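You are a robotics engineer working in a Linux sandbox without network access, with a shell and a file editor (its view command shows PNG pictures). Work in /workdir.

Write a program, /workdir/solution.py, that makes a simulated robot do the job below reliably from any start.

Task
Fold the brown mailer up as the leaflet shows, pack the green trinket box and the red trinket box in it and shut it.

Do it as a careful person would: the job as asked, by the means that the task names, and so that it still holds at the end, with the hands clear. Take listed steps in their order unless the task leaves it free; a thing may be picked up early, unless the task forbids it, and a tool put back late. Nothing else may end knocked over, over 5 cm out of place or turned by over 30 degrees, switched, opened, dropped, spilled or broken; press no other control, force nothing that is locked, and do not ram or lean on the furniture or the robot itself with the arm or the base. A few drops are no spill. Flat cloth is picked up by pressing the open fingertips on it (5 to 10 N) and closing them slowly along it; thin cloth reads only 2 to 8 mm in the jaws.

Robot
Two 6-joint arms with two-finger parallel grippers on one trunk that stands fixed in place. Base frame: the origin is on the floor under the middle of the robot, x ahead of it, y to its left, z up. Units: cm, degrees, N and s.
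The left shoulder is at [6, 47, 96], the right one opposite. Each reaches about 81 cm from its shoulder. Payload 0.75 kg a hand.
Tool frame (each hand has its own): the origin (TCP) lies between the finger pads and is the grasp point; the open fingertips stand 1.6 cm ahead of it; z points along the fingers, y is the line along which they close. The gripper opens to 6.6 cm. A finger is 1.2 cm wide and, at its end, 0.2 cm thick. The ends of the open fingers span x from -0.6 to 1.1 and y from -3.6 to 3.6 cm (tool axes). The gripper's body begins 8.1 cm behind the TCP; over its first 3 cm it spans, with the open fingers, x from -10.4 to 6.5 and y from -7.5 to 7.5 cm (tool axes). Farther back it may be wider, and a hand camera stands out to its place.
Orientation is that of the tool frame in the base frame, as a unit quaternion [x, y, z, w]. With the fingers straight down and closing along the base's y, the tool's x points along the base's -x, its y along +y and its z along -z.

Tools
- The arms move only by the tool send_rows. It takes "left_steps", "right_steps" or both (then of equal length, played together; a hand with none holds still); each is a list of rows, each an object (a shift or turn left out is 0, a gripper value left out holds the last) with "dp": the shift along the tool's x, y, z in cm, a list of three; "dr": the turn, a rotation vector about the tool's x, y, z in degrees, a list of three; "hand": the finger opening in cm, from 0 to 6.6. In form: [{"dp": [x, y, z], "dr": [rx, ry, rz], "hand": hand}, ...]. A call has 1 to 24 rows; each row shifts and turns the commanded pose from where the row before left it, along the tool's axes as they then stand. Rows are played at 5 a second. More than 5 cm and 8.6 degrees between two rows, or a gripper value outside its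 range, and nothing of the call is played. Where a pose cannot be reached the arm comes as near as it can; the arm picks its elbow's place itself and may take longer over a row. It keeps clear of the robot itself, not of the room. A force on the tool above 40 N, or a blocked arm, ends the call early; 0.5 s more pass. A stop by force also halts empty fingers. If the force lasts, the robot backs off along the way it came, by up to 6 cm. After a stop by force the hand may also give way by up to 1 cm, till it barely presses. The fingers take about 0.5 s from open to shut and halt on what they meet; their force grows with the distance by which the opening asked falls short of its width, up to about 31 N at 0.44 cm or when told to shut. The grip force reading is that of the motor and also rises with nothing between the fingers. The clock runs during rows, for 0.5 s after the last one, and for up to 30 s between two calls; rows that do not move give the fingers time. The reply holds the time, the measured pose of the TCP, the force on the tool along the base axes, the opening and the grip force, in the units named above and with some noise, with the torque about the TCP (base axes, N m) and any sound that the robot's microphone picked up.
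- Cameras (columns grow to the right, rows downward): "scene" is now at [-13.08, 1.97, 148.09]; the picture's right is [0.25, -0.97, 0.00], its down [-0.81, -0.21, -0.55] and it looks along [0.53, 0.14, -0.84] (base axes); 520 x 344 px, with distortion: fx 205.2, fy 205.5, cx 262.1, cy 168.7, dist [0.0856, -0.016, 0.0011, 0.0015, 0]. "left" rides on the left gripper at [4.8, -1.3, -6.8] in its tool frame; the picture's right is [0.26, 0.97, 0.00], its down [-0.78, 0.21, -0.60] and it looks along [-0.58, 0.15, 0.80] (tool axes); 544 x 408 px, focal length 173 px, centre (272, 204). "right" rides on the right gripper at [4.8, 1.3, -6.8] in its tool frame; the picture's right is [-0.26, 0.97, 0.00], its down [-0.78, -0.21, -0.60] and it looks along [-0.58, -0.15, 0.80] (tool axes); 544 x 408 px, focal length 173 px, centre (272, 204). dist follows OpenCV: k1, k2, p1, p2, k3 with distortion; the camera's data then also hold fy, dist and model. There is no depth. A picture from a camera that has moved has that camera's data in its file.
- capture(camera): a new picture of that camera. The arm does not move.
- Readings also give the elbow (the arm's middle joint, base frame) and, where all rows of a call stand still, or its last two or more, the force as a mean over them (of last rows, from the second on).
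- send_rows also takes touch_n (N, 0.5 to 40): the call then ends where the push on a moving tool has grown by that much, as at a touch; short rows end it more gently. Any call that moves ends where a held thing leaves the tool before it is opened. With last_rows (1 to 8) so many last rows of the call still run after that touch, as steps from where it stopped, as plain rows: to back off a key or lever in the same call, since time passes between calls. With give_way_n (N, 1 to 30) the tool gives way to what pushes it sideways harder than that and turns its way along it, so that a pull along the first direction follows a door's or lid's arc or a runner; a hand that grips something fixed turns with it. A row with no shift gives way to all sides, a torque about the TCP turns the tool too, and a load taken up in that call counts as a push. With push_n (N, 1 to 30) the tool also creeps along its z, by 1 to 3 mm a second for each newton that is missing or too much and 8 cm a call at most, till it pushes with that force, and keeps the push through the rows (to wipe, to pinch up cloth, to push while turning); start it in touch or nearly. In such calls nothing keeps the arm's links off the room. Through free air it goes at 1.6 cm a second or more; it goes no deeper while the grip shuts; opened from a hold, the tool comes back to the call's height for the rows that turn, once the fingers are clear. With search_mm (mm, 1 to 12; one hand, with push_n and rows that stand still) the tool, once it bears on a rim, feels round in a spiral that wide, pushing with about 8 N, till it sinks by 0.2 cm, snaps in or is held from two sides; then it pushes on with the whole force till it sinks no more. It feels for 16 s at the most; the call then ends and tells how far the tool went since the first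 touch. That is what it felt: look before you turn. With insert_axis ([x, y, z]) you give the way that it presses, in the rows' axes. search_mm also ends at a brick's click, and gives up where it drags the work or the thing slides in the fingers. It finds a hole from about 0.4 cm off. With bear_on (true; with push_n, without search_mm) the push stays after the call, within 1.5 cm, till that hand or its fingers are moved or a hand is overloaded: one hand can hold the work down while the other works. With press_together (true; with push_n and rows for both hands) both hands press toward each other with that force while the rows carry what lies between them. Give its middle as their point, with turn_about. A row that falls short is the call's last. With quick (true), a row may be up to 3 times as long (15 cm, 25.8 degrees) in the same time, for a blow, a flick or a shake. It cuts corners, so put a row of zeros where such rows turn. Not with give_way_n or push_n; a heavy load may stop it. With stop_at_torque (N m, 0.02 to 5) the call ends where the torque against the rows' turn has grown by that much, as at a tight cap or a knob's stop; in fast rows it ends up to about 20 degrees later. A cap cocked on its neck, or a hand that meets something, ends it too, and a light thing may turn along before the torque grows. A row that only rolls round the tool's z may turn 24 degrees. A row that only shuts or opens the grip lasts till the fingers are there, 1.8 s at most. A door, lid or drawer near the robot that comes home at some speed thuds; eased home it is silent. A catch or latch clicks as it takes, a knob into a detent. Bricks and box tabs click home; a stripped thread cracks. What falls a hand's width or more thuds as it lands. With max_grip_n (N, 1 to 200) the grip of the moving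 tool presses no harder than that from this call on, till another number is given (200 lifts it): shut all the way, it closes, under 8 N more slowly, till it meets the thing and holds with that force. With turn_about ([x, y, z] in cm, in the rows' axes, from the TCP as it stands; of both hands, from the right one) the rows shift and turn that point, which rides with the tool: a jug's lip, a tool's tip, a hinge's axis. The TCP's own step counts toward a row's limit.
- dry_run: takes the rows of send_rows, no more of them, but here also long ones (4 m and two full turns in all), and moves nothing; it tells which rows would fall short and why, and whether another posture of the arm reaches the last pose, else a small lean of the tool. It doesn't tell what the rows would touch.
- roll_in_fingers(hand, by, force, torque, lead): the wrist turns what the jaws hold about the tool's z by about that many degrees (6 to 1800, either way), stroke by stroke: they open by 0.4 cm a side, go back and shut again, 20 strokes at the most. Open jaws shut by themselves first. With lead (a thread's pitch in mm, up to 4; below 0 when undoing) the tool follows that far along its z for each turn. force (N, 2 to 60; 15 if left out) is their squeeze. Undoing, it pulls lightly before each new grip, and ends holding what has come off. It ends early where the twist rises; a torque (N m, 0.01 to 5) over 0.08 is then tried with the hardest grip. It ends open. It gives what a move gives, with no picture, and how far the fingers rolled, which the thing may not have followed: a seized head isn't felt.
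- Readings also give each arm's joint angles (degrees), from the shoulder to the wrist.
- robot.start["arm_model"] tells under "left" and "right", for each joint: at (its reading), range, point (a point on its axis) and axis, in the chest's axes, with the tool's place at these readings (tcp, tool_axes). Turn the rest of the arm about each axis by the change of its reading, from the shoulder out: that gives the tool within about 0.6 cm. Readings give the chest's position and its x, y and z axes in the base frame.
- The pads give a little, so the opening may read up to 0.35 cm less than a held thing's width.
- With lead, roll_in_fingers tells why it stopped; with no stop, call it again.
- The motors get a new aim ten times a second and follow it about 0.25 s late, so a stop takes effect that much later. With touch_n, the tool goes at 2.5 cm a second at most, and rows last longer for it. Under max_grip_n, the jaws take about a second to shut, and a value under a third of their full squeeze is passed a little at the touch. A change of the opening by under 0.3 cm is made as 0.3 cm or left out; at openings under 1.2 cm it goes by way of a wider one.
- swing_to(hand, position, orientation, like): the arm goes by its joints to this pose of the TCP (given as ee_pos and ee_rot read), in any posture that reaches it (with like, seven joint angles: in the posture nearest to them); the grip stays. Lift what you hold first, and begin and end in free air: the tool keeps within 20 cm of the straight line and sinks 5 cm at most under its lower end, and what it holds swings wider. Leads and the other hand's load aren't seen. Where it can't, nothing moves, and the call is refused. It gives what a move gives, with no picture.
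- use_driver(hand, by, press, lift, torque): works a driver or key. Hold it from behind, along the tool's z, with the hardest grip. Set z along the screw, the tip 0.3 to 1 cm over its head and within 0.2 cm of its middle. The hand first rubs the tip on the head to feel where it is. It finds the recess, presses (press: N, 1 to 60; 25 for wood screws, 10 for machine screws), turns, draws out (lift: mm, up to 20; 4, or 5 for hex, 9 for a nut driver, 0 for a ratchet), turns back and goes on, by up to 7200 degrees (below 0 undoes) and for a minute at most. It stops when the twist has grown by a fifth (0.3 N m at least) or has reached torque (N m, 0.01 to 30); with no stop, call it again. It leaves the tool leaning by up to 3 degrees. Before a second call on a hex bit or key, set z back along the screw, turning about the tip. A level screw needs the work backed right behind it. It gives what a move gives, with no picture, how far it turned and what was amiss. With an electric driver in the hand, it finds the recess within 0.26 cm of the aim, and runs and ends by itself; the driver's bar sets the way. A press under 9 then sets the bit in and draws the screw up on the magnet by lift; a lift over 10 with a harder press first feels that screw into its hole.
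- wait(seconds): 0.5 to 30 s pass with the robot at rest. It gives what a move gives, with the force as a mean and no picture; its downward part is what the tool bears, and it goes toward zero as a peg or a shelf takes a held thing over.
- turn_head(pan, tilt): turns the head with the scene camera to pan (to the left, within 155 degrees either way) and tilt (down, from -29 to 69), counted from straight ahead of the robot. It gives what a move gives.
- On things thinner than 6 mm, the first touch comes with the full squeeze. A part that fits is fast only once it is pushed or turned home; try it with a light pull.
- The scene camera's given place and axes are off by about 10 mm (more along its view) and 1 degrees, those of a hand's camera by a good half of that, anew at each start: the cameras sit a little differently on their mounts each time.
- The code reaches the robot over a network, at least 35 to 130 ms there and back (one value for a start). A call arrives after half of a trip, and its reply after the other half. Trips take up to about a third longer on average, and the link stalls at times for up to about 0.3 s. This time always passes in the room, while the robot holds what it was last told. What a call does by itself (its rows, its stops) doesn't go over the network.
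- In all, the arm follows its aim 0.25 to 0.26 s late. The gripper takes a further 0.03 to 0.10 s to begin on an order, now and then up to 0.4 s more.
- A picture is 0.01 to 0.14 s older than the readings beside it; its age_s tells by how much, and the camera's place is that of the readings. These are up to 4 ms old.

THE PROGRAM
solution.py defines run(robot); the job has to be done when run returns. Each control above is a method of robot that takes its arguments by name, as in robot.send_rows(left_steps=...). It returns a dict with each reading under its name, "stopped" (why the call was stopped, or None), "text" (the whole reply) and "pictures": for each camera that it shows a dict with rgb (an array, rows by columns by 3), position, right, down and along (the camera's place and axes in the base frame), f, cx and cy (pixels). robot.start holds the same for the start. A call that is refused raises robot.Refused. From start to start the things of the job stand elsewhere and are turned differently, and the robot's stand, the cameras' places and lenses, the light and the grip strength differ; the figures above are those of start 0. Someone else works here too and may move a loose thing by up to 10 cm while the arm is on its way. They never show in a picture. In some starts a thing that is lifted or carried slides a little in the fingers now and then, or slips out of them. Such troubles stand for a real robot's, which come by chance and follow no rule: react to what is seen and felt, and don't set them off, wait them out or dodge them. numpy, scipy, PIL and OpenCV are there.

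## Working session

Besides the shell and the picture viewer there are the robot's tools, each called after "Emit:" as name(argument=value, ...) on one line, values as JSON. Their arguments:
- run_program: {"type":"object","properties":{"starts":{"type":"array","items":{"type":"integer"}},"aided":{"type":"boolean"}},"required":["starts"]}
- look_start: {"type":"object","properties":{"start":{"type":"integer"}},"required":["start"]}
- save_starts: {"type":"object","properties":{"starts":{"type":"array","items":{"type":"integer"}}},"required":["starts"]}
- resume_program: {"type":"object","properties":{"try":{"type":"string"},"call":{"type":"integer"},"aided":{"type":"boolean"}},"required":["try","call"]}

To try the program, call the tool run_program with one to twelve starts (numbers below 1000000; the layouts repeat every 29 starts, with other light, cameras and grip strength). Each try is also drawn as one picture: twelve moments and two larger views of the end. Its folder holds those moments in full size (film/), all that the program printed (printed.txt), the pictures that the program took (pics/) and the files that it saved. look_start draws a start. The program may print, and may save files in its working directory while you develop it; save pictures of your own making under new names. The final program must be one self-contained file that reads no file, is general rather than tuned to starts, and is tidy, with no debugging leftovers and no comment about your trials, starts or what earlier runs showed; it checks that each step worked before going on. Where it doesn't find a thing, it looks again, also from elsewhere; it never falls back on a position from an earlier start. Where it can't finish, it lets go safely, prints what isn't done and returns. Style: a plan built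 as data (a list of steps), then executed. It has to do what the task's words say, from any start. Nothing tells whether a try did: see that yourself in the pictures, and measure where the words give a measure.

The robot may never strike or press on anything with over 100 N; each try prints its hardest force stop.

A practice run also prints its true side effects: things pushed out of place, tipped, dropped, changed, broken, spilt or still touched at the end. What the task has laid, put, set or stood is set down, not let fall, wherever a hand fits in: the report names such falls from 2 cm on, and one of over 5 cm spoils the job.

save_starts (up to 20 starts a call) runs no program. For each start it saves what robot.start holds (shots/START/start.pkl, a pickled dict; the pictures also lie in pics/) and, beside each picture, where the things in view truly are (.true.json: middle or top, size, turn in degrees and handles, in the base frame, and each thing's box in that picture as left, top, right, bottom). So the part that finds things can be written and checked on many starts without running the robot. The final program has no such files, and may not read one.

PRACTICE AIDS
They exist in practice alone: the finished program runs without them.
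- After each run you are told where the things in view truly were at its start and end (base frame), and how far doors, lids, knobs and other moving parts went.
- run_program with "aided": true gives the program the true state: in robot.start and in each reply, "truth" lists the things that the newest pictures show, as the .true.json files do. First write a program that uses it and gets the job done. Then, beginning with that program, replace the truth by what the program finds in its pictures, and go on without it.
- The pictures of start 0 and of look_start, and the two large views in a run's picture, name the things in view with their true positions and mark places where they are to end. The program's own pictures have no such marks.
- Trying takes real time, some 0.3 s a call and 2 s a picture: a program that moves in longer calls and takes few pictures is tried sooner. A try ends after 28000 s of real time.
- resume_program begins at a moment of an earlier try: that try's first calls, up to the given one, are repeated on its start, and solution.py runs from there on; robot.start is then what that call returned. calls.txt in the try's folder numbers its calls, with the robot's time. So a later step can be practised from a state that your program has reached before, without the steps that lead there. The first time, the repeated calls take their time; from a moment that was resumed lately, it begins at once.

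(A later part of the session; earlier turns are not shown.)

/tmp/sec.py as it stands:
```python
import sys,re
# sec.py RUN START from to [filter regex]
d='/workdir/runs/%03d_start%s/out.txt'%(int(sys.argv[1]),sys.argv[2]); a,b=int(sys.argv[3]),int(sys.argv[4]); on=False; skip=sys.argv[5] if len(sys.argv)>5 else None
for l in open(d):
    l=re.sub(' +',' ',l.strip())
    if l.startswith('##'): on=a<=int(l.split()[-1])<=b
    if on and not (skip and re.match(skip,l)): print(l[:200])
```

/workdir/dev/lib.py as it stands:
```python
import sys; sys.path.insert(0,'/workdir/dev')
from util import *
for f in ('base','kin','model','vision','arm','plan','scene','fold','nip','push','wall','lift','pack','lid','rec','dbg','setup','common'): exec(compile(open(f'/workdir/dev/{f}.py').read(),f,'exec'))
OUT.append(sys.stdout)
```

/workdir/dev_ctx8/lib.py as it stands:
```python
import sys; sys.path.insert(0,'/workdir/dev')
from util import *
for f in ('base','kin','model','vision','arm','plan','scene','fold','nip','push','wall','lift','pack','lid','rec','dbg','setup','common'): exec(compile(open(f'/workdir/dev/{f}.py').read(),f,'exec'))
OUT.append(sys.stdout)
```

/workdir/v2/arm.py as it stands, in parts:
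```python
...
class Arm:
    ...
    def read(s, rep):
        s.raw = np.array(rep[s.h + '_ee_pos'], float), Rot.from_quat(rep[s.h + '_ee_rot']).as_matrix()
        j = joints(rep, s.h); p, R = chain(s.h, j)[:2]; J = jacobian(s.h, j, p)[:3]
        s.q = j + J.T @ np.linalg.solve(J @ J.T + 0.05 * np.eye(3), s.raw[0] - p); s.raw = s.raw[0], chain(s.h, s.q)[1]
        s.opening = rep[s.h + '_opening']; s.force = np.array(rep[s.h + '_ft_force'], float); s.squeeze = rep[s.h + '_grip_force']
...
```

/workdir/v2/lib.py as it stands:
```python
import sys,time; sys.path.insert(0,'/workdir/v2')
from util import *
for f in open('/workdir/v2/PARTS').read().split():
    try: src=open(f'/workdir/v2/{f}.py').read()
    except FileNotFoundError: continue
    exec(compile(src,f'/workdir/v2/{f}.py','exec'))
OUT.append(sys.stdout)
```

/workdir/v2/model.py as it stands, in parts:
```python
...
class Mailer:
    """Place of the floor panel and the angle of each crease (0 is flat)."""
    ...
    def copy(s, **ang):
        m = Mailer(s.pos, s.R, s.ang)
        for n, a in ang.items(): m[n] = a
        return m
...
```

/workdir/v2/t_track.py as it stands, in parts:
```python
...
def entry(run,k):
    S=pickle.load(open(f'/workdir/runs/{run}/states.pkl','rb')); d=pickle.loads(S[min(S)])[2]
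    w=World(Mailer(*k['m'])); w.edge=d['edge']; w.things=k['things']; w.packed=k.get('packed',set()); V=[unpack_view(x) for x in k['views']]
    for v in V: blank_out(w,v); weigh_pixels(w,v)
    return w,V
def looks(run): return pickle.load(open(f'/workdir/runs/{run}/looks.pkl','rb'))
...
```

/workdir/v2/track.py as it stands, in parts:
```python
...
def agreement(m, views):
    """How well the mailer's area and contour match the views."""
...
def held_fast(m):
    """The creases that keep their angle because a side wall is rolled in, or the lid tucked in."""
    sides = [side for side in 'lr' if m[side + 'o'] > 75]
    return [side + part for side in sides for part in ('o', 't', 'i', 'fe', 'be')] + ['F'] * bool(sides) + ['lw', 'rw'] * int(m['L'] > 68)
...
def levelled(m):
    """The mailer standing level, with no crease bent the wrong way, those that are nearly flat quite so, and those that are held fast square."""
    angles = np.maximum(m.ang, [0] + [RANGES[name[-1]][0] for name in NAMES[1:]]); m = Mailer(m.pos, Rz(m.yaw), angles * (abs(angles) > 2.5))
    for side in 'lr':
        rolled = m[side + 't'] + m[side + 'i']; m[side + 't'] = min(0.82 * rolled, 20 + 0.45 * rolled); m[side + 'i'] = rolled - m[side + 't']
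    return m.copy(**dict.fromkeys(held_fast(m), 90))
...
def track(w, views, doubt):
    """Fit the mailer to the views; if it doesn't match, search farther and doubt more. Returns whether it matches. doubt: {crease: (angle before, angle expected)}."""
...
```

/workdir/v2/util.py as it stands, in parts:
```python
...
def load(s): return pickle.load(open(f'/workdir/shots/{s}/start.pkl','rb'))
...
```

```bash
cd /workdir; python3 /tmp/sec.py 056 15 400 440 | cut -c1-170 | head -8;  python3 /tmp/sec.py 056 7 770 850 | cut -c1-170; cat v2/pack.py
```

```text
## fold the left front ear in 423
plan left cost 4.3 gap 0.07 z[0.0 0.0 -1.0] x[1.0 0.0 0.0] hold [2.2 -5.8 3.3] z[-0.7 0.0 -0.7]
hold r436 [2.3 -6.3 3.2] e[0 0 0] F[-4 3 23] o0.2 g33 B=28 F=90 |35.6 1.7 -85
glance | fit 0.0 0.0 -0.1 [206, 74, 151]
plan left cost 1.3 gap 0.32 z[0.2 -0.1 -1.0] x[-0.5 0.9 -0.2]
f x[0 0 0] l446 [-10.9 -9.2 2.5] e[-3 -2 0] F[-3 -3 1] o0.0 g26
f x[2 1 -1] l447 [-11.7 -7.9 2.5] e[-2 0 0] F[2 1 -3] o0.0 g26 lfe=-8
f x[2 1 -1] l448 [-12.1 -6.3 2.7] e[-1 2 2] F[-3 -3 1] o0.0 g26 lfe=11
## pack the first trinket box 777
board 1.27 52.5 -20.8 74.6 141
trinket green 1.82 err [0.1 0.2 0.0] -1 in mailer [23.6 9.9 1.6] 40 tilt 0
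plan right cost 2.4 gap 0.71 z[0.0 0.4 -0.9] x[-0.3 0.9 0.3]
trinket green 1.17 err [-1.1 0.2 0.0] 31 in mailer [23.6 9.9 1.6] 40 tilt 0
TROUBLE the green trinket box has moved
=> B=89 F=89 lbe=90 lfe=90 li=88 lo=90 lt=91 rbe=90 rfe=90 ri=89 ro=90 rt=90 |34.4 2.3 -79 | fit 0.0 0.0 0.1 [228, 269, 240]
## pack the first trinket box 795
board 1.27 52.5 -20.8 74.6 141
trinket green 1.82 err [0.0 0.1 0.0] 0 in mailer [23.6 9.9 1.6] 40 tilt 0
plan right cost 2.5 gap 0.72 z[0.0 0.4 -0.9] x[-0.3 0.9 0.3]
trinket green 1.00 err [-1.5 0.1 0.0] 42 in mailer [23.6 9.9 1.6] 40 tilt 0
TROUBLE the green trinket box has moved
=> B=89 F=89 lbe=90 lfe=90 li=88 lo=90 lt=91 rbe=90 rfe=90 ri=89 ro=90 rt=90 |34.4 2.3 -79 | fit 0.0 0.0 -0.1 [229, 260, 236]
## pack the first trinket box 812
board 1.28 52.5 -20.8 74.6 141
trinket green 1.85 err [0.1 0.1 0.0] -1 in mailer [23.6 9.9 1.6] 40 tilt 0
plan right cost 2.4 gap 0.72 z[0.0 0.4 -0.9] x[-0.3 0.9 0.3]
trinket green 1.13 err [-1.2 0.2 0.0] 37 in mailer [23.6 9.9 1.6] 40 tilt 0
TROUBLE the green trinket box has moved
=> B=89 F=89 lbe=90 lfe=90 li=88 lo=90 lt=91 rbe=90 rfe=90 ri=89 ro=90 rt=90 |34.4 2.3 -79 | fit 0.0 0.0 0.0 [229, 261, 247]
## pack the first trinket box 828
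board 1.24 52.5 -21.0 74.6 141
trinket green 1.81 err [0.1 0.1 0.0] -1 in mailer [23.6 9.9 1.6] 40 tilt 0
plan right cost 2.4 gap 0.72 z[0.0 0.4 -0.9] x[-0.3 0.9 0.3]
trinket green 1.51 err [0.0 0.0 0.0] -1 in mailer [23.6 9.9 1.6] 40 tilt 0
grip r841 [23.4 10.4 1.7] e[0 1 1] F[-2 3 -1] o4.6 g18
over r846 [2.8 -0.8 8.6] e[0 -1 0] F[6 -3 0] o4.5 g17
down r851 [2.7 0.8 1.4] e[-1 0 0] F[5 -3 5] o4.5 g18
trinket green 1.83 err [0.1 0.1 0.0] -1 in mailer [2.6 0.4 1.3] -3 tilt 0
=> B=89 F=89 lbe=90 lfe=90 li=88 lo=90 lt=91 rbe=90 rfe=90 ri=89 ro=90 rt=90 |34.5 2.4 -79 | fit 0.0 0.0 -0.2 [233, 259, 235]

COLOURS = 'green', 'red'
def yaw_of(axes): return math.degrees(math.atan2(axes[1, 0], axes[0, 0]))
def in_mailer(w, p): return bool((abs((p - w.m.pos) @ w.m.R)[:2] < [6.5, 4.5]).all())
def ground_under(w, p):
    """The height of what a trinket box at p stands on."""
    centre, axes, half = w.things['board']
    return TABLE_Z + (THICK if in_mailer(w, p) else 2 * half[2] * (abs((p - centre) @ axes) < half)[:2].all())
def spot_trinket(w, name, v, near, reach):
    """How well a view shows a trinket box near a place, and that box."""
    for reach in (reach, 1.5): score, near, yaw = find_trinket(v, name, np.r_[near[:2], ground_under(w, near) + 2 * TRINKET[2]], reach)
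    log('    trinket', name, '%.2f' % score, against_truth(w, name, near - TRINKET[2] * UP, yaw))
    return score, (near - TRINKET[2] * UP, Rz(yaw), TRINKET)
def spot_board(w, v, near, reach):
    score, top, yaw = find_board(v, w.m, near, reach); log('    board %.2f' % score, fmt(top), yaw)
    if score > 0.68 or 'board' not in w.things: w.things['board'] = top - BOARD[2] * UP, Rz(yaw), BOARD
def look_down_on(rig, w, centre):
    a = rig.right; toward = SH[a.h] - centre; azimuth = math.degrees(math.atan2(toward[1], toward[0]))
    views = [((turn / 40) ** 2 + ((elevation - 68) / 20) ** 2 + ((distance - 20) / 8) ** 2, azimuth + turn, elevation, distance)
             for turn, elevation, distance in itertools.product((0, -25, -50), (45, 52, 60, 68, 76), (20, 25, 30))]
    go_and_see(rig, w, a, centre, views, 2.0); v = hand_view(rig, a); keep_view(w, v)
    return v
def see_trinket(rig, w, name):
    """Find a trinket box from close by. If it isn't there, look in the mailer and, with the head's camera, all round."""
    near = w.things[name][0]
    for turn in range(5):
        v = look_down_on(rig, w, near)
        if not in_mailer(w, near): spot_board(w, v, w.things['board'][0], 6)
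        score, box = spot_trinket(w, name, v, near, 14)
        if score > SURE or (score > 0.85 and in_mailer(w, near) and np.linalg.norm(box[0] - near) < 2):
            w.things[name] = box; near, last = box[0], near
            if np.linalg.norm((near - last)[:2]) < 6: break
        elif turn == 1 and w.m['F'] > 80: near = w.m.pos
        else:
            stand_by(rig, w, rig.right); near = spot_trinket(w, name, head_view(rig), near, 15 + 5 * turn)[1][0]
    else: raise Trouble('the %s trinket box is nowhere to be seen' % name)
    if in_mailer(w, near): w.packed.add(name)

SURE, GRASP_DEPTH = 1.3, 1.25
def grasp_axes(yaw, side, forward, flip): return Rz(yaw) @ rot([0, side, 0]) @ rot([forward, 0, 0]) @ frame(-UP, y=[flip, 0, 0])
def free_slot(w):
    """Where along the mailer's floor the next trinket box is to stand."""
    if not w.packed: return 2.8
    centre, axes, half = w.things[min(w.packed)]; x = (centre - w.m.pos) @ w.m.R[:, 0]
    return -np.sign(x) * np.clip(abs(w.m.R[:, 0] @ axes) @ half + 3.3 - abs(x), 1.5, 3.8)
def pack_options(rig, w, name):
    """Take a trinket box across its short side and stand it on the mailer's floor. Jaws that come askew straighten it about half."""
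    m, slot = w.m, free_slot(w); centre, axes, half = w.things[name]; walls = ('li', 'ri', 'lt', 'rt')
    def make(heading, skew, side, forward, flip):
        R, S = grasp_axes(heading + skew, side, forward, flip), grasp_axes(m.yaw + skew / 2, side / 2, forward, flip); ahead = 0.025 * forward
        p = centre + Rz(heading)[:, 1] * ahead + (half[2] - GRASP_DEPTH) * UP; to = m.at('floor', slot, 0.3 + ahead, THICK / 2 + 2 * half[2] - GRASP_DEPTH)
        return [Mark(p - R[:, 2] + 2.5 * UP, R, 6.6, m), Mark(p, R, 6.6, m, (name, 'board', 'table')), Mark(p + 4 * UP, R, 4.4, m, (name,)),
                Mark(to + 7.2 * UP - 1.5 * m.R[:, 1], S, 4.4, m), Mark(to + 4 * UP - 0.4 * m.R[:, 1], S, 4.4, m, walls), Mark(to, S, 5.1, m, ('floor', *walls, *w.packed))]
    for a, skew, side, forward, turn, flip in itertools.product(rig.arms, (0, 12, -12, 22, -22), (0, 7, -7, 13, -13), (0, 10, 20, 28, 35), (0, 180), (1, -1)):
        heading = yaw_of(axes) + turn; effort = reach_cost(a, centre, grasp_axes(heading + skew, side, forward, flip))
        if effort < 3: yield option((skew / 20) ** 2 + (side / 11) ** 2 + (forward / 35) ** 2, a, make, heading, skew, side, forward, flip, counted=effort)
def check_trinket(rig, w, a, name):
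    """See with the hand's camera that a trinket box stands where it was last seen."""
    centre, axes, _ = w.things[name]; v = hand_view(rig, a); keep_view(w, v); score, box = spot_trinket(w, name, v, centre, 1.5)
    if score < SURE - 0.2 or np.linalg.norm(box[0] - centre) > 0.7 or abs(box[1][:, 0] @ axes[:, 1]) > sind(9): raise Moved('the %s trinket box has moved' % name)
    return box[0] - centre
def set_down(rig, a, p, R):
    """Lower what the jaws hold till it stands, and open them a little."""
    rig.move(a, [(p + 0.7 * UP, R)], speed=1.0); rig.settle(a); rig.move(a, [(p, R, None, -3 * UP)], speed=0.3); trace(rig, a, 'down', True)
    a.goal, a.gripping, wider = a.q.copy(), False, min(6.6, a.opening + 0.8); rig.move(a, [(*a.pose(), wider)]); rig.grip(a, wider, max_grip_n=200)
def fetch(rig, w, stroke, name):
    a, marks = stroke.arm, stroke.marks; begin(rig, w, stroke); shift = check_trinket(rig, w, a, name); centre, axes, half = w.things.pop(name); S = marks[-1].R
    slot = w.m.at('floor', free_slot(w), 0.3, THICK / 2 + half[2])
    try:
        rig.move(a, [(marks[1].p + shift, marks[1].R)], speed=1.0); rig.settle(a, 0.2, 2); rig.grip(a, 0, max_grip_n=20); rig.grip(a, 0); trace(rig, a, 'grip', True)
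        if not 3.7 < a.opening < 5.6: raise Trouble('the jaws missed the %s trinket box' % name)
        a.gripping = True; rig.move(a, [(marks[2].p, marks[2].R)], speed=1.2); a.held = S.T @ (slot - marks[-1].p), S.T @ w.m.R, half
        travel(rig, w, a, stroke.postures[3].q); rig.settle(a); trace(rig, a, 'over', True)
        if a.opening < 3.5: raise Slipped('the %s trinket box has slipped out' % name)
        rig.move(a, [(marks[4].p, S)], speed=1.0); set_down(rig, a, marks[5].p, S); rig.move(a, [(k.p, S) for k in marks[4:2:-1]], speed=1.5)
    except Trouble:
        p, R = a.pose()
        if a.gripping and a.opening > 3.5: set_down(rig, a, np.r_[p[:2], ground_under(w, p) + 2 * half[2] - GRASP_DEPTH], R); withdraw(rig, a, 6 * UP)
        raise
    finally:
        p = a.pose()[0]; w.things[name] = (np.r_[p[:2], ground_under(w, p) + half[2]], w.m.R, half) if a.held else (centre, axes, half); a.held = None
def pack(rig, w, stroke):
    """Pack a trinket box that can be grasped, or else draw one nearer."""
    waiting = sorted(set(COLOURS) - w.packed, key=lambda name: np.linalg.norm(w.things[name][0] - SH['right']))
    for limit in (5.5, 9.0):
        for name in waiting:
            see_trinket(rig, w, name)
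            if name in w.packed: return
            for stroke in strokes(w, pack_options(rig, w, name), limit=limit):
                describe(w, stroke); fetch(rig, w, stroke, name); see_trinket(rig, w, name); return
        for names in (riders(w, name) for name in waiting):
            shift = way_to_park(w, names); log('    nearer', names, fmt(shift))
            if np.linalg.norm(shift) > 1.5: return slide_things(rig, w, names, shift)
    raise NoRoom('the trinket boxes are out of reach')
```

```bash
cd /workdir; python3 /tmp/sec.py 056 15 423 424 | cut -c1-150 | tail -9; cat v2/scene.py | sed -n 1,200p | grep -n -A22 'def find_trinket'; cat > /tmp/q.py <<'E'
exec(open('/workdir/v2/lib.py').read())
Ls=pickle.load(open('/workdir/runs/056_start7/looks.pkl','rb'))
ims=[]
for e in Ls:
    if 777<e['call']<845 and e['kind'] not in('look','still','glance'): print(e['call'],e['kind']); ims.append(cv2.imdecode(e['views'][0]['png'],1)[...,::-1])
cv2.imwrite('/workdir/view/a.png',np.hstack([ims[1],ims[-2]]))
E
python3 /tmp/q.py
```

```text
f x[3 2 -3] l452 [-9.5 -2.3 2.5] e[0 -2 -1] F[-5 -4 2] o0.0 g26 lfe=82
f x[3 2 -3] l453 [-8.3 -2.1 2.4] e[0 -2 -2] F[-6 -3 1] o0.0 g26 lfe=102
f x[3 2 -2] l454 [-7.1 -2.2 2.5] e[0 -2 -1] F[-5 -4 2] o0.0 g25 lfe=121
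f x[3 3 -2] l455 [-5.9 -2.6 2.5] e[-1 -1 -1] F[-6 -3 1] o0.0 g25 lfe=138
f x[3 3 -1] l456 [-5.4 -3.0 2.5] e[-3 1 -1] F[-6 -1 2] o0.0 g25 lfe=150
f x[4 3 -1] l457 [-4.7 -3.7 2.6] e[-2 1 0] F[-5 -2 2] o0.0 g26 lfe=172
STOP stopped in row 2 (right hand): the force on the tool passed its limit at 40 N (t []
TROUBLE stopped in row 2 (right hand): the force on the tool passed its limit at 40 N (the readings are from after the stop); the commanded pose is no
=> B=28 F=81 lbe=88 lfe=90 rbe=92 rfe=87 |35.6 1.6 -85 | fit 0.0 -0.1 -0.1 [194, 206, 183]
37:def find_trinket(v, colour, near, reach):
38-    """A trinket box by its coloured lid with the white ribbon: (score, middle of its top, yaw)."""
39-    red, yellow = v.hue[..., 0], v.hue[..., 1]
40-    lid = ramp(red, 0.38, 0.56) * ramp(yellow, 0.42, 0.3) if colour == 'red' else ramp(red, -0.12, -0.25) * (0.4 + 0.6 * ramp(yellow, 0.09, 0.15))
41-    images = [lid * ramp(v.lum, 8, 14) * (1 - v.hidden), np.log(v.img.min(-1) + 8), v.kind[..., 0]]; found = 0, near, 0; x, y = TRINKET[:2]
42-    for cell, reach, turns in ((0.3, reach, range(0, 180, 9)), (0.1, 1.0, range(-8, 9, 2))):
43-        _, centre, first = found
44-        def rate(yaw, shadow, mean):
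45-            top, low = rectangle(centre, yaw, x, y), rectangle(centre, yaw, x, y, z=-1.1); stripe = lambda y0, width: shadow([rectangle(centre, yaw, x - 0.3, width, y0)])
46-            inside = shadow([top] + [np.array([top[k - 1], top[k], low[k], low[k - 1]]) for k in range(4)]); ribbon = stripe(0, 0.15)
47-            ridge = mean(1, ribbon) - np.maximum(mean(1, stripe(1.1, 0.2)), mean(1, stripe(-1.1, 0.2)))
48-            return mean(0, inside * (1 - stripe(0, 0.6))) - 0.8 * mean(0, around(inside, round(0.6 / cell))) + np.tanh(ridge / 0.4) * (1 - mean(2, ribbon) * (colour != 'red'))
49-        found = search([(v, images)], centre, reach, 7, cell, [first + t for t in turns], rate)
50-    return found
51-def find_board(v, m, near, reach):
52-    """The pale board that the trinket boxes stand on: (score, middle of its top, yaw)."""
53-    mailer = draw([v.project(P) for P in corners(m)], v.lum.shape); evidence = (v.kind[..., 0] - v.kind[..., 2]) * (1 - mailer - around(mailer, 2)); centre = np.r_[near[:2], TABLE_Z + 0.6]
54-    def rate(yaw, shadow, mean):
55-        inside = shadow([rectangle(centre, yaw, *BOARD[:2])]); return mean(0, around(1 - inside, 3)) - mean(0, around(inside, 3))
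56-    return search([(v, [evidence])], centre, reach, 12, 0.4 if reach > 8 else 0.25, range(0, 180, 4 if reach > 8 else 3), rate)
57-def find_table_edge(v, near):
58-    """The table's edge on the robot's side: a point on it and the level normal that leads onto the table."""
59-    green, X = from_above(v, v.kind[..., 2] * ramp(v.lum, 20, 30), near, 0, 62); solid = cv2.morphologyEx((green > 0.5).astype(np.uint8), cv2.MORPH_OPEN, np.ones((3, 3), np.uint8))
779 trinket
787 trinket
797 trinket
806 trinket
814 trinket
820 trinket
831 trinket
838 trinket
```

View /workdir/view/a.png

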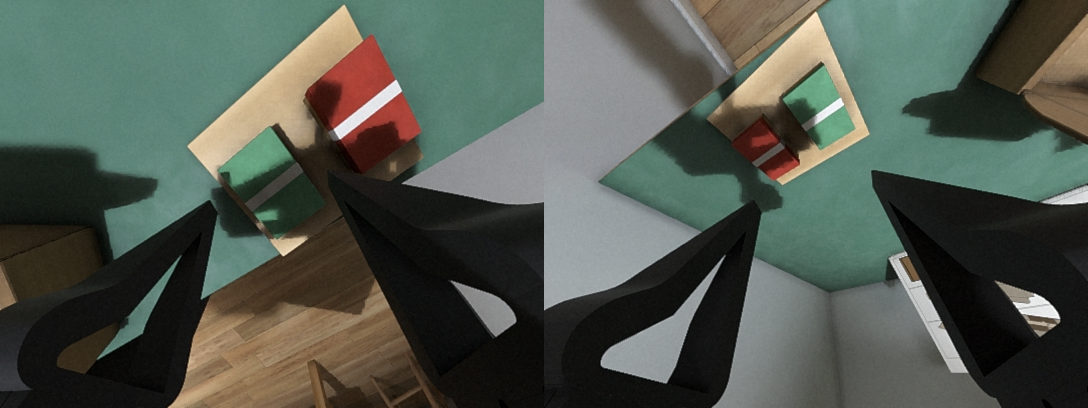

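```bash
cd /workdir; cat v2/t_track.py v2/t_chain.py; grep -n -A16 '^def look(' v2/sight.py; grep -n -A12 '^def glance' v2/sight.py; grep -n -A25 '^def choose_pair' v2/plan.py; cat v2/ed.py; nproc
```

```text
exec(open('/workdir/v2/lib.py').read())
def entry(run,k):
    S=pickle.load(open(f'/workdir/runs/{run}/states.pkl','rb')); d=pickle.loads(S[min(S)])[2]
    w=World(Mailer(*k['m'])); w.edge=d['edge']; w.things=k['things']; w.packed=k.get('packed',set()); V=[unpack_view(x) for x in k['views']]
    for v in V: blank_out(w,v); weigh_pixels(w,v)
    return w,V
def looks(run): return pickle.load(open(f'/workdir/runs/{run}/looks.pkl','rb'))
if len(sys.argv)>1:
  for run in sys.argv[1:]:
    for i,k in enumerate(looks(run)):
        if k['kind']!='look': continue
        w,V=entry(run,k); t0=time.time(); ok=track(w,V,k['doubt']); m=w.m; b=Mailer(*k['best'])
        print(i,k['call'],'%.1fs'%(time.time()-t0),ok,fmt(np.r_[(m.pos-b.pos)[:2],m.yaw-b.yaw]),[int(v.support) for v in V],'mis',[int(mismatch(m,[v])) for v in V],*['%s %.0f/%.0f'%(n,m[n],b[n]) for n in NAMES if abs(m[n]-b[n])>3 or n in k['doubt']])
import sys; A=sys.argv[1:]; sys.argv=sys.argv[:1]
exec(open('/workdir/v2/t_track.py').read())
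for run in A:
    for i,k in enumerate(looks(run)):
        if k['kind']!='look': continue
        w,V=entry(run,k); w.m=levelled(w.m); t0=time.time(); ok=track(w,V,k['doubt']); m=w.m; b=Mailer(*k['best'])
        print(k['call'],'%.1fs'%(time.time()-t0),ok,fmt(np.r_[(m.pos-b.pos)[:2],m.yaw-b.yaw]),[int(v.support) for v in V],'mis',[int(mismatch(m,[v])) for v in V],*['%s %.0f/%.0f'%(n,m[n],b[n]) for n in NAMES if abs(m[n]-b[n])>3 or n in k['doubt']])
59:def look(rig, w, doubt):
60-    """Look at the mailer from both sides and from the head, and fit it. doubt: {crease: (angle before, angle expected)}."""
61-    X, owner = cloud_of(w.m); loose = LINEAGE[:, [IDX[name] for name in doubt]].any(1)[owner]; target = (X[loose if loose.any() else slice(None)].mean(0) + w.m.pos) / 2
62-    for wide in (65, 35, 90):
63-        with_both(rig, w, target, lambda a: go_and_see(rig, w, a, target, views_of_mailer(w.m, a, wide)))
64-        views = all_views(rig, w)
65-        if watched(rig, w, views, doubt, 'look', lambda: track(w, views, doubt)):
66-            rig.head = views[-1].eye, views[-1].axes; return
67-        target = w.m.pos
68-    raise Lost('the mailer does not look as it should')
69-def glance(rig, w, **play):
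70-    """Fit the mailer to what the cameras see from where they are."""
71-    views = all_views(rig, w)
72-    def work():
73-        w.m = levelled(fit(w.m, views, {**play_of(w.m), **play}, (10, 7, 5, 3, 3))[0])
74-    watched(rig, w, views, {}, 'glance', work)
75-def check_still(rig, w):
69:def glance(rig, w, **play):
70-    """Fit the mailer to what the cameras see from where they are."""
71-    views = all_views(rig, w)
72-    def work():
73-        w.m = levelled(fit(w.m, views, {**play_of(w.m), **play}, (10, 7, 5, 3, 3))[0])
74-    watched(rig, w, views, {}, 'glance', work)
75-def check_still(rig, w):
76-    """See with the head's camera that the mailer lies where it was last seen."""
77-    views = [head_view(rig)]; here = find_mailer(views, w.m, 1, (-2, 0, 2))[0]; score, m = find_mailer(views, w.m, 12, range(-32, 33, 8))
78-    watched(rig, w, views, {}, 'still', lambda: None)
79-    if score > here + 0.1:
80-        log('  MOVED %.2f %.2f' % (here, score), fmt(m.pos - w.m.pos)); w.m = m; raise Moved('the mailer has moved')
81-
124:def choose_pair(rig, w, options, holders, in_step=False, least=-0.25):
125-    """A stroke for one hand, and one by which the other hand holds the mailer. holders(arm, stroke) gives the options for that."""
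126-    best, cost, pools = None, 12.0, {}
127-    for stroke in itertools.islice(strokes(w, options, limit=8), 30):
128-        if stroke.cost + 0.3 > cost: break
129-        b = rig.other(stroke.arm)
130-        if b not in pools: pools[b] = itertools.tee(itertools.islice(strokes(w, holders(b, stroke), limit=5), 200), 1)[0]
131-        for hold in copy.copy(pools[b]):
132-            if stroke.cost + hold.cost > cost - 0.1: break
133-            gap = 1.0
134-            for i, (k, posture) in enumerate(zip(hold.marks[::-1], hold.postures[::-1])):
135-                if gap > least and not k.alone: gap = min(gap, posture.apart(sweep([stroke.postures[-1 - i]]) if in_step else stroke.taken, least))
136-            total = stroke.cost + hold.cost + tightness(gap - least - 0.25)
137-            if gap > least and total < cost: best, stroke.hold, cost = stroke, hold, total
138-    if best is None: raise NoRoom('there is no room for both hands')
139-    best.cost = cost
140-    return best
141-@functools.lru_cache(None)
142-def attitudes(leans, turn, around=30):
143-    """Tool axes that point down with these leans, in all directions and spun about the fingers."""
144-    return [(lean, rot(lean * np.array([cosd(az), sind(az), 0])) @ np.diag([-1.0, 1, -1]) @ Rz(spin))
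145-            for lean in leans for az in range(0, 360 if lean else 1, around) for spin in range(0, 360, turn)]
146-
147-def raised(a, q, height, radius=99.0):
148-    """The posture with the fingertips at least that high, and the wrist no farther out than radius."""
149-    p, R = a.pose(q); p = p + max(0, TABLE_Z + height - p[2]) * UP; wrist = p - R[:, 2] * (HAND + 1.5) - SH[a.h]
def sub(f, a, b, n=1):
    p='/workdir/v2/'+f+'.py'; s=open(p).read()
    assert s.count(a)>=1, ('missing', f, a[:60])
    assert n==0 or s.count(a)==n, ('count', s.count(a), f, a[:60])
    open(p,'w').write(s.replace(a,b))
def func(f, name, text):
    """replace a top-level def"""
    import re
    p='/workdir/v2/'+f+'.py'; L=open(p).read().split('\n'); i=[k for k,l in enumerate(L) if l.startswith('def %s('%name) or l.startswith('class %s'%name+':') or l.startswith('class %s('%name)]; assert len(i)==1,(name,i); i=i[0]; j=i+1
    while j<len(L) and (L[j].startswith(' ') or L[j]=='' and j+1<len(L) and L[j+1].startswith(' ')): j+=1
    L[i:j]=text.strip('\n').split('\n') if text.strip() else []; open(p,'w').write('\n'.join(L))
2
```

```bash
cd /workdir; cat > /tmp/e.py <<'E'
import sys; A=sys.argv[1:]; sys.argv=sys.argv[:1]
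exec(open('/workdir/v2/t_track.py').read())
for run in A:
    n=0
    for i,k in enumerate(looks(run)):
        if k['kind']!='look': continue
        m0=Mailer(*k['m']); b=Mailer(*k['best']); ears=[e for e in ('lfe','lbe','rfe','rbe') if m0[e]>60 and e not in held_fast(levelled(m0))]
        if not ears or n>11: continue
        n+=1; w,V=entry(run,k); w.m=levelled(w.m); ok=track(w,V,k['doubt']); m=w.m; out=[]
        for e in ears:
            T=np.arange(58,106,4); S=np.array([agreement(m.copy(**{e:t}),V) for t in T]); here=agreement(m,V)
            out.append('%s t%.0f f%.0f s%d +%.1f'%(e,b[e],m[e],T[S.argmax()],S.max()-here))
        print(run[9:],k['call'],' | '.join(out))
E
(python3 /tmp/e.py 056_start2 056_start10 > /tmp/o1 &  python3 /tmp/e.py 056_start12 056_start15 > /tmp/o2; wait); cat /tmp/o1 /tmp/o2
```

```text
    mis [88, 1, 0] 3
2 284 lbe t89 f90 s90 +-0.3
    mis [63, 2, 0] 3
2 329 lbe t87 f87 s86 +-1.9
    mis [51, 3, 0] 3
2 366 lbe t87 f87 s86 +-0.7 | rbe t91 f91 s90 +1.3
    mis [27, 1, 0] 1
2 403 lbe t87 f88 s86 +0.6 | rfe t91 f90 s90 +2.0 | rbe t90 f93 s86 +2.8
    mis [26, 2, 0] 1
2 446 lfe t89 f89 s90 +0.2 | lbe t86 f87 s82 +2.7 | rfe t78 f90 s78 +7.8 | rbe t90 f93 s90 +3.1
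2 480 lfe t89 f87 s86 +0.4 | lbe t90 f90 s90 +0.9 | rfe t78 f89 s82 +6.6 | rbe t90 f93 s90 +-0.6
2 511 lfe t89 f88 s82 +1.7 | lbe t86 f86 s86 +-0.0 | rfe t85 f88 s86 +0.2 | rbe t90 f93 s90 +1.4
2 571 lfe t89 f87 s90 +-1.0 | lbe t89 f87 s86 +-0.5
2 631 lfe t89 f87 s86 +-0.2 | lbe t89 f87 s90 +-0.6
2 687 lfe t89 f87 s86 +-0.1 | lbe t89 f87 s86 +-0.0
2 741 lfe t89 f87 s102 +0.4 | lbe t88 f86 s86 +-0.0
2 798 lfe t88 f86 s90 +-0.6 | lbe t89 f87 s86 +0.4
10 298 lbe t90 f89 s90 +-0.2
10 341 lbe t86 f86 s86 +-0.0
10 359 lbe t86 f85 s86 +-0.3
10 392 lbe t86 f85 s86 +-0.3 | rbe t91 f91 s90 +-0.2
10 437 lbe t86 f86 s86 +0.3 | rfe t87 f87 s90 +0.7 | rbe t91 f90 s90 +0.0
10 480 lfe t90 f89 s90 +0.4 | lbe t86 f86 s82 +0.4 | rfe t81 f88 s82 +7.7 | rbe t91 f90 s90 +0.0
10 515 lfe t90 f89 s86 +0.8 | lbe t86 f88 s94 +0.8 | rfe t81 f84 s82 +-1.1 | rbe t91 f93 s94 +0.0
10 555 lfe t90 f89 s82 +1.8 | lbe t86 f88 s94 +-0.6 | rfe t87 f85 s86 +0.2 | rbe t91 f92 s90 +1.7
10 604 lfe t90 f90 s90 +-0.4 | lbe t81 f87 s82 +4.3
10 618 lfe t90 f89 s102 +2.4 | lbe t81 f85 s98 +2.8
10 650 lfe t90 f89 s86 +2.1 | lbe t84 f84 s82 +0.5
10 682 lfe t90 f89 s86 +2.5 | lbe t88 f84 s86 +1.5
12 371 lbe t89 f88 s90 +-0.6
12 415 lbe t87 f87 s86 +0.7
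12 437 lbe t87 f88 s86 +-0.3
12 471 lbe t87 f88 s94 +-0.4 | rbe t92 f92 s90 +-0.6
12 516 lbe t87 f90 s86 +2.2 | rfe t89 f90 s90 +-0.0 | rbe t92 f93 s90 +1.2
12 555 lfe t91 f91 s90 +-0.3 | lbe t87 f90 s86 +2.0 | rfe t82 f89 s82 +1.6 | rbe t92 f95 s90 +2.5
12 593 lfe t91 f90 s82 +1.0 | lbe t87 f91 s94 +1.7 | rfe t82 f86 s82 +1.9 | rbe t92 f96 s98 +-0.9
12 626 lfe t91 f90 s82 +2.6 | lbe t87 f92 s94 +1.1 | rfe t82 f84 s82 +0.5 | rbe t92 f96 s98 +-1.0
12 671 lfe t91 f90 s94 +0.2 | lbe t87 f88 s94 +-1.6 | rfe t87 f85 s86 +0.3 | rbe t92 f94 s94 +0.0
12 732 lfe t90 f90 s86 +1.5 | lbe t69 f88 s66 +11.7
12 747 lfe t90 f89 s90 +5.6 | lbe t70 f86 s74 +4.8
12 770 lfe t90 f89 s86 +1.1 | lbe t70 f87 s66 +12.4
15 293 lbe t90 f89 s90 +-0.3
15 334 lbe t88 f88 s86 +-0.6
15 350 lbe t88 f87 s86 +-0.3
15 385 lbe t88 f87 s86 +0.2 | rbe t93 f92 s94 +-0.7
15 423 lbe t88 f87 s90 +-0.5 | rfe t90 f89 s90 +0.3 | rbe t92 f91 s90 +-0.3
15 470 lbe t88 f86 s86 +-0.0 | rfe t87 f89 s90 +-0.9 | rbe t92 f94 s90 +1.6
15 510 lfe t90 f90 s82 +2.0 | lbe t88 f88 s94 +3.2 | rfe t87 f86 s90 +-0.4 | rbe t92 f95 s98 +0.5
15 547 lfe t90 f90 s94 +0.9 | lbe t88 f89 s94 +2.8 | rfe t87 f86 s90 +0.0 | rbe t92 f94 s94 +0.1
15 595 lfe t90 f90 s94 +0.1 | lbe t83 f88 s86 +1.7
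15 610 lfe t90 f91 s90 +6.4 | lbe t83 f87 s82 +1.2
15 643 lfe t90 f89 s90 +5.1 | lbe t83 f85 s82 +0.5
15 673 lfe t90 f88 s86 +-0.3 | lbe t81 f81 s86 +0.1
```

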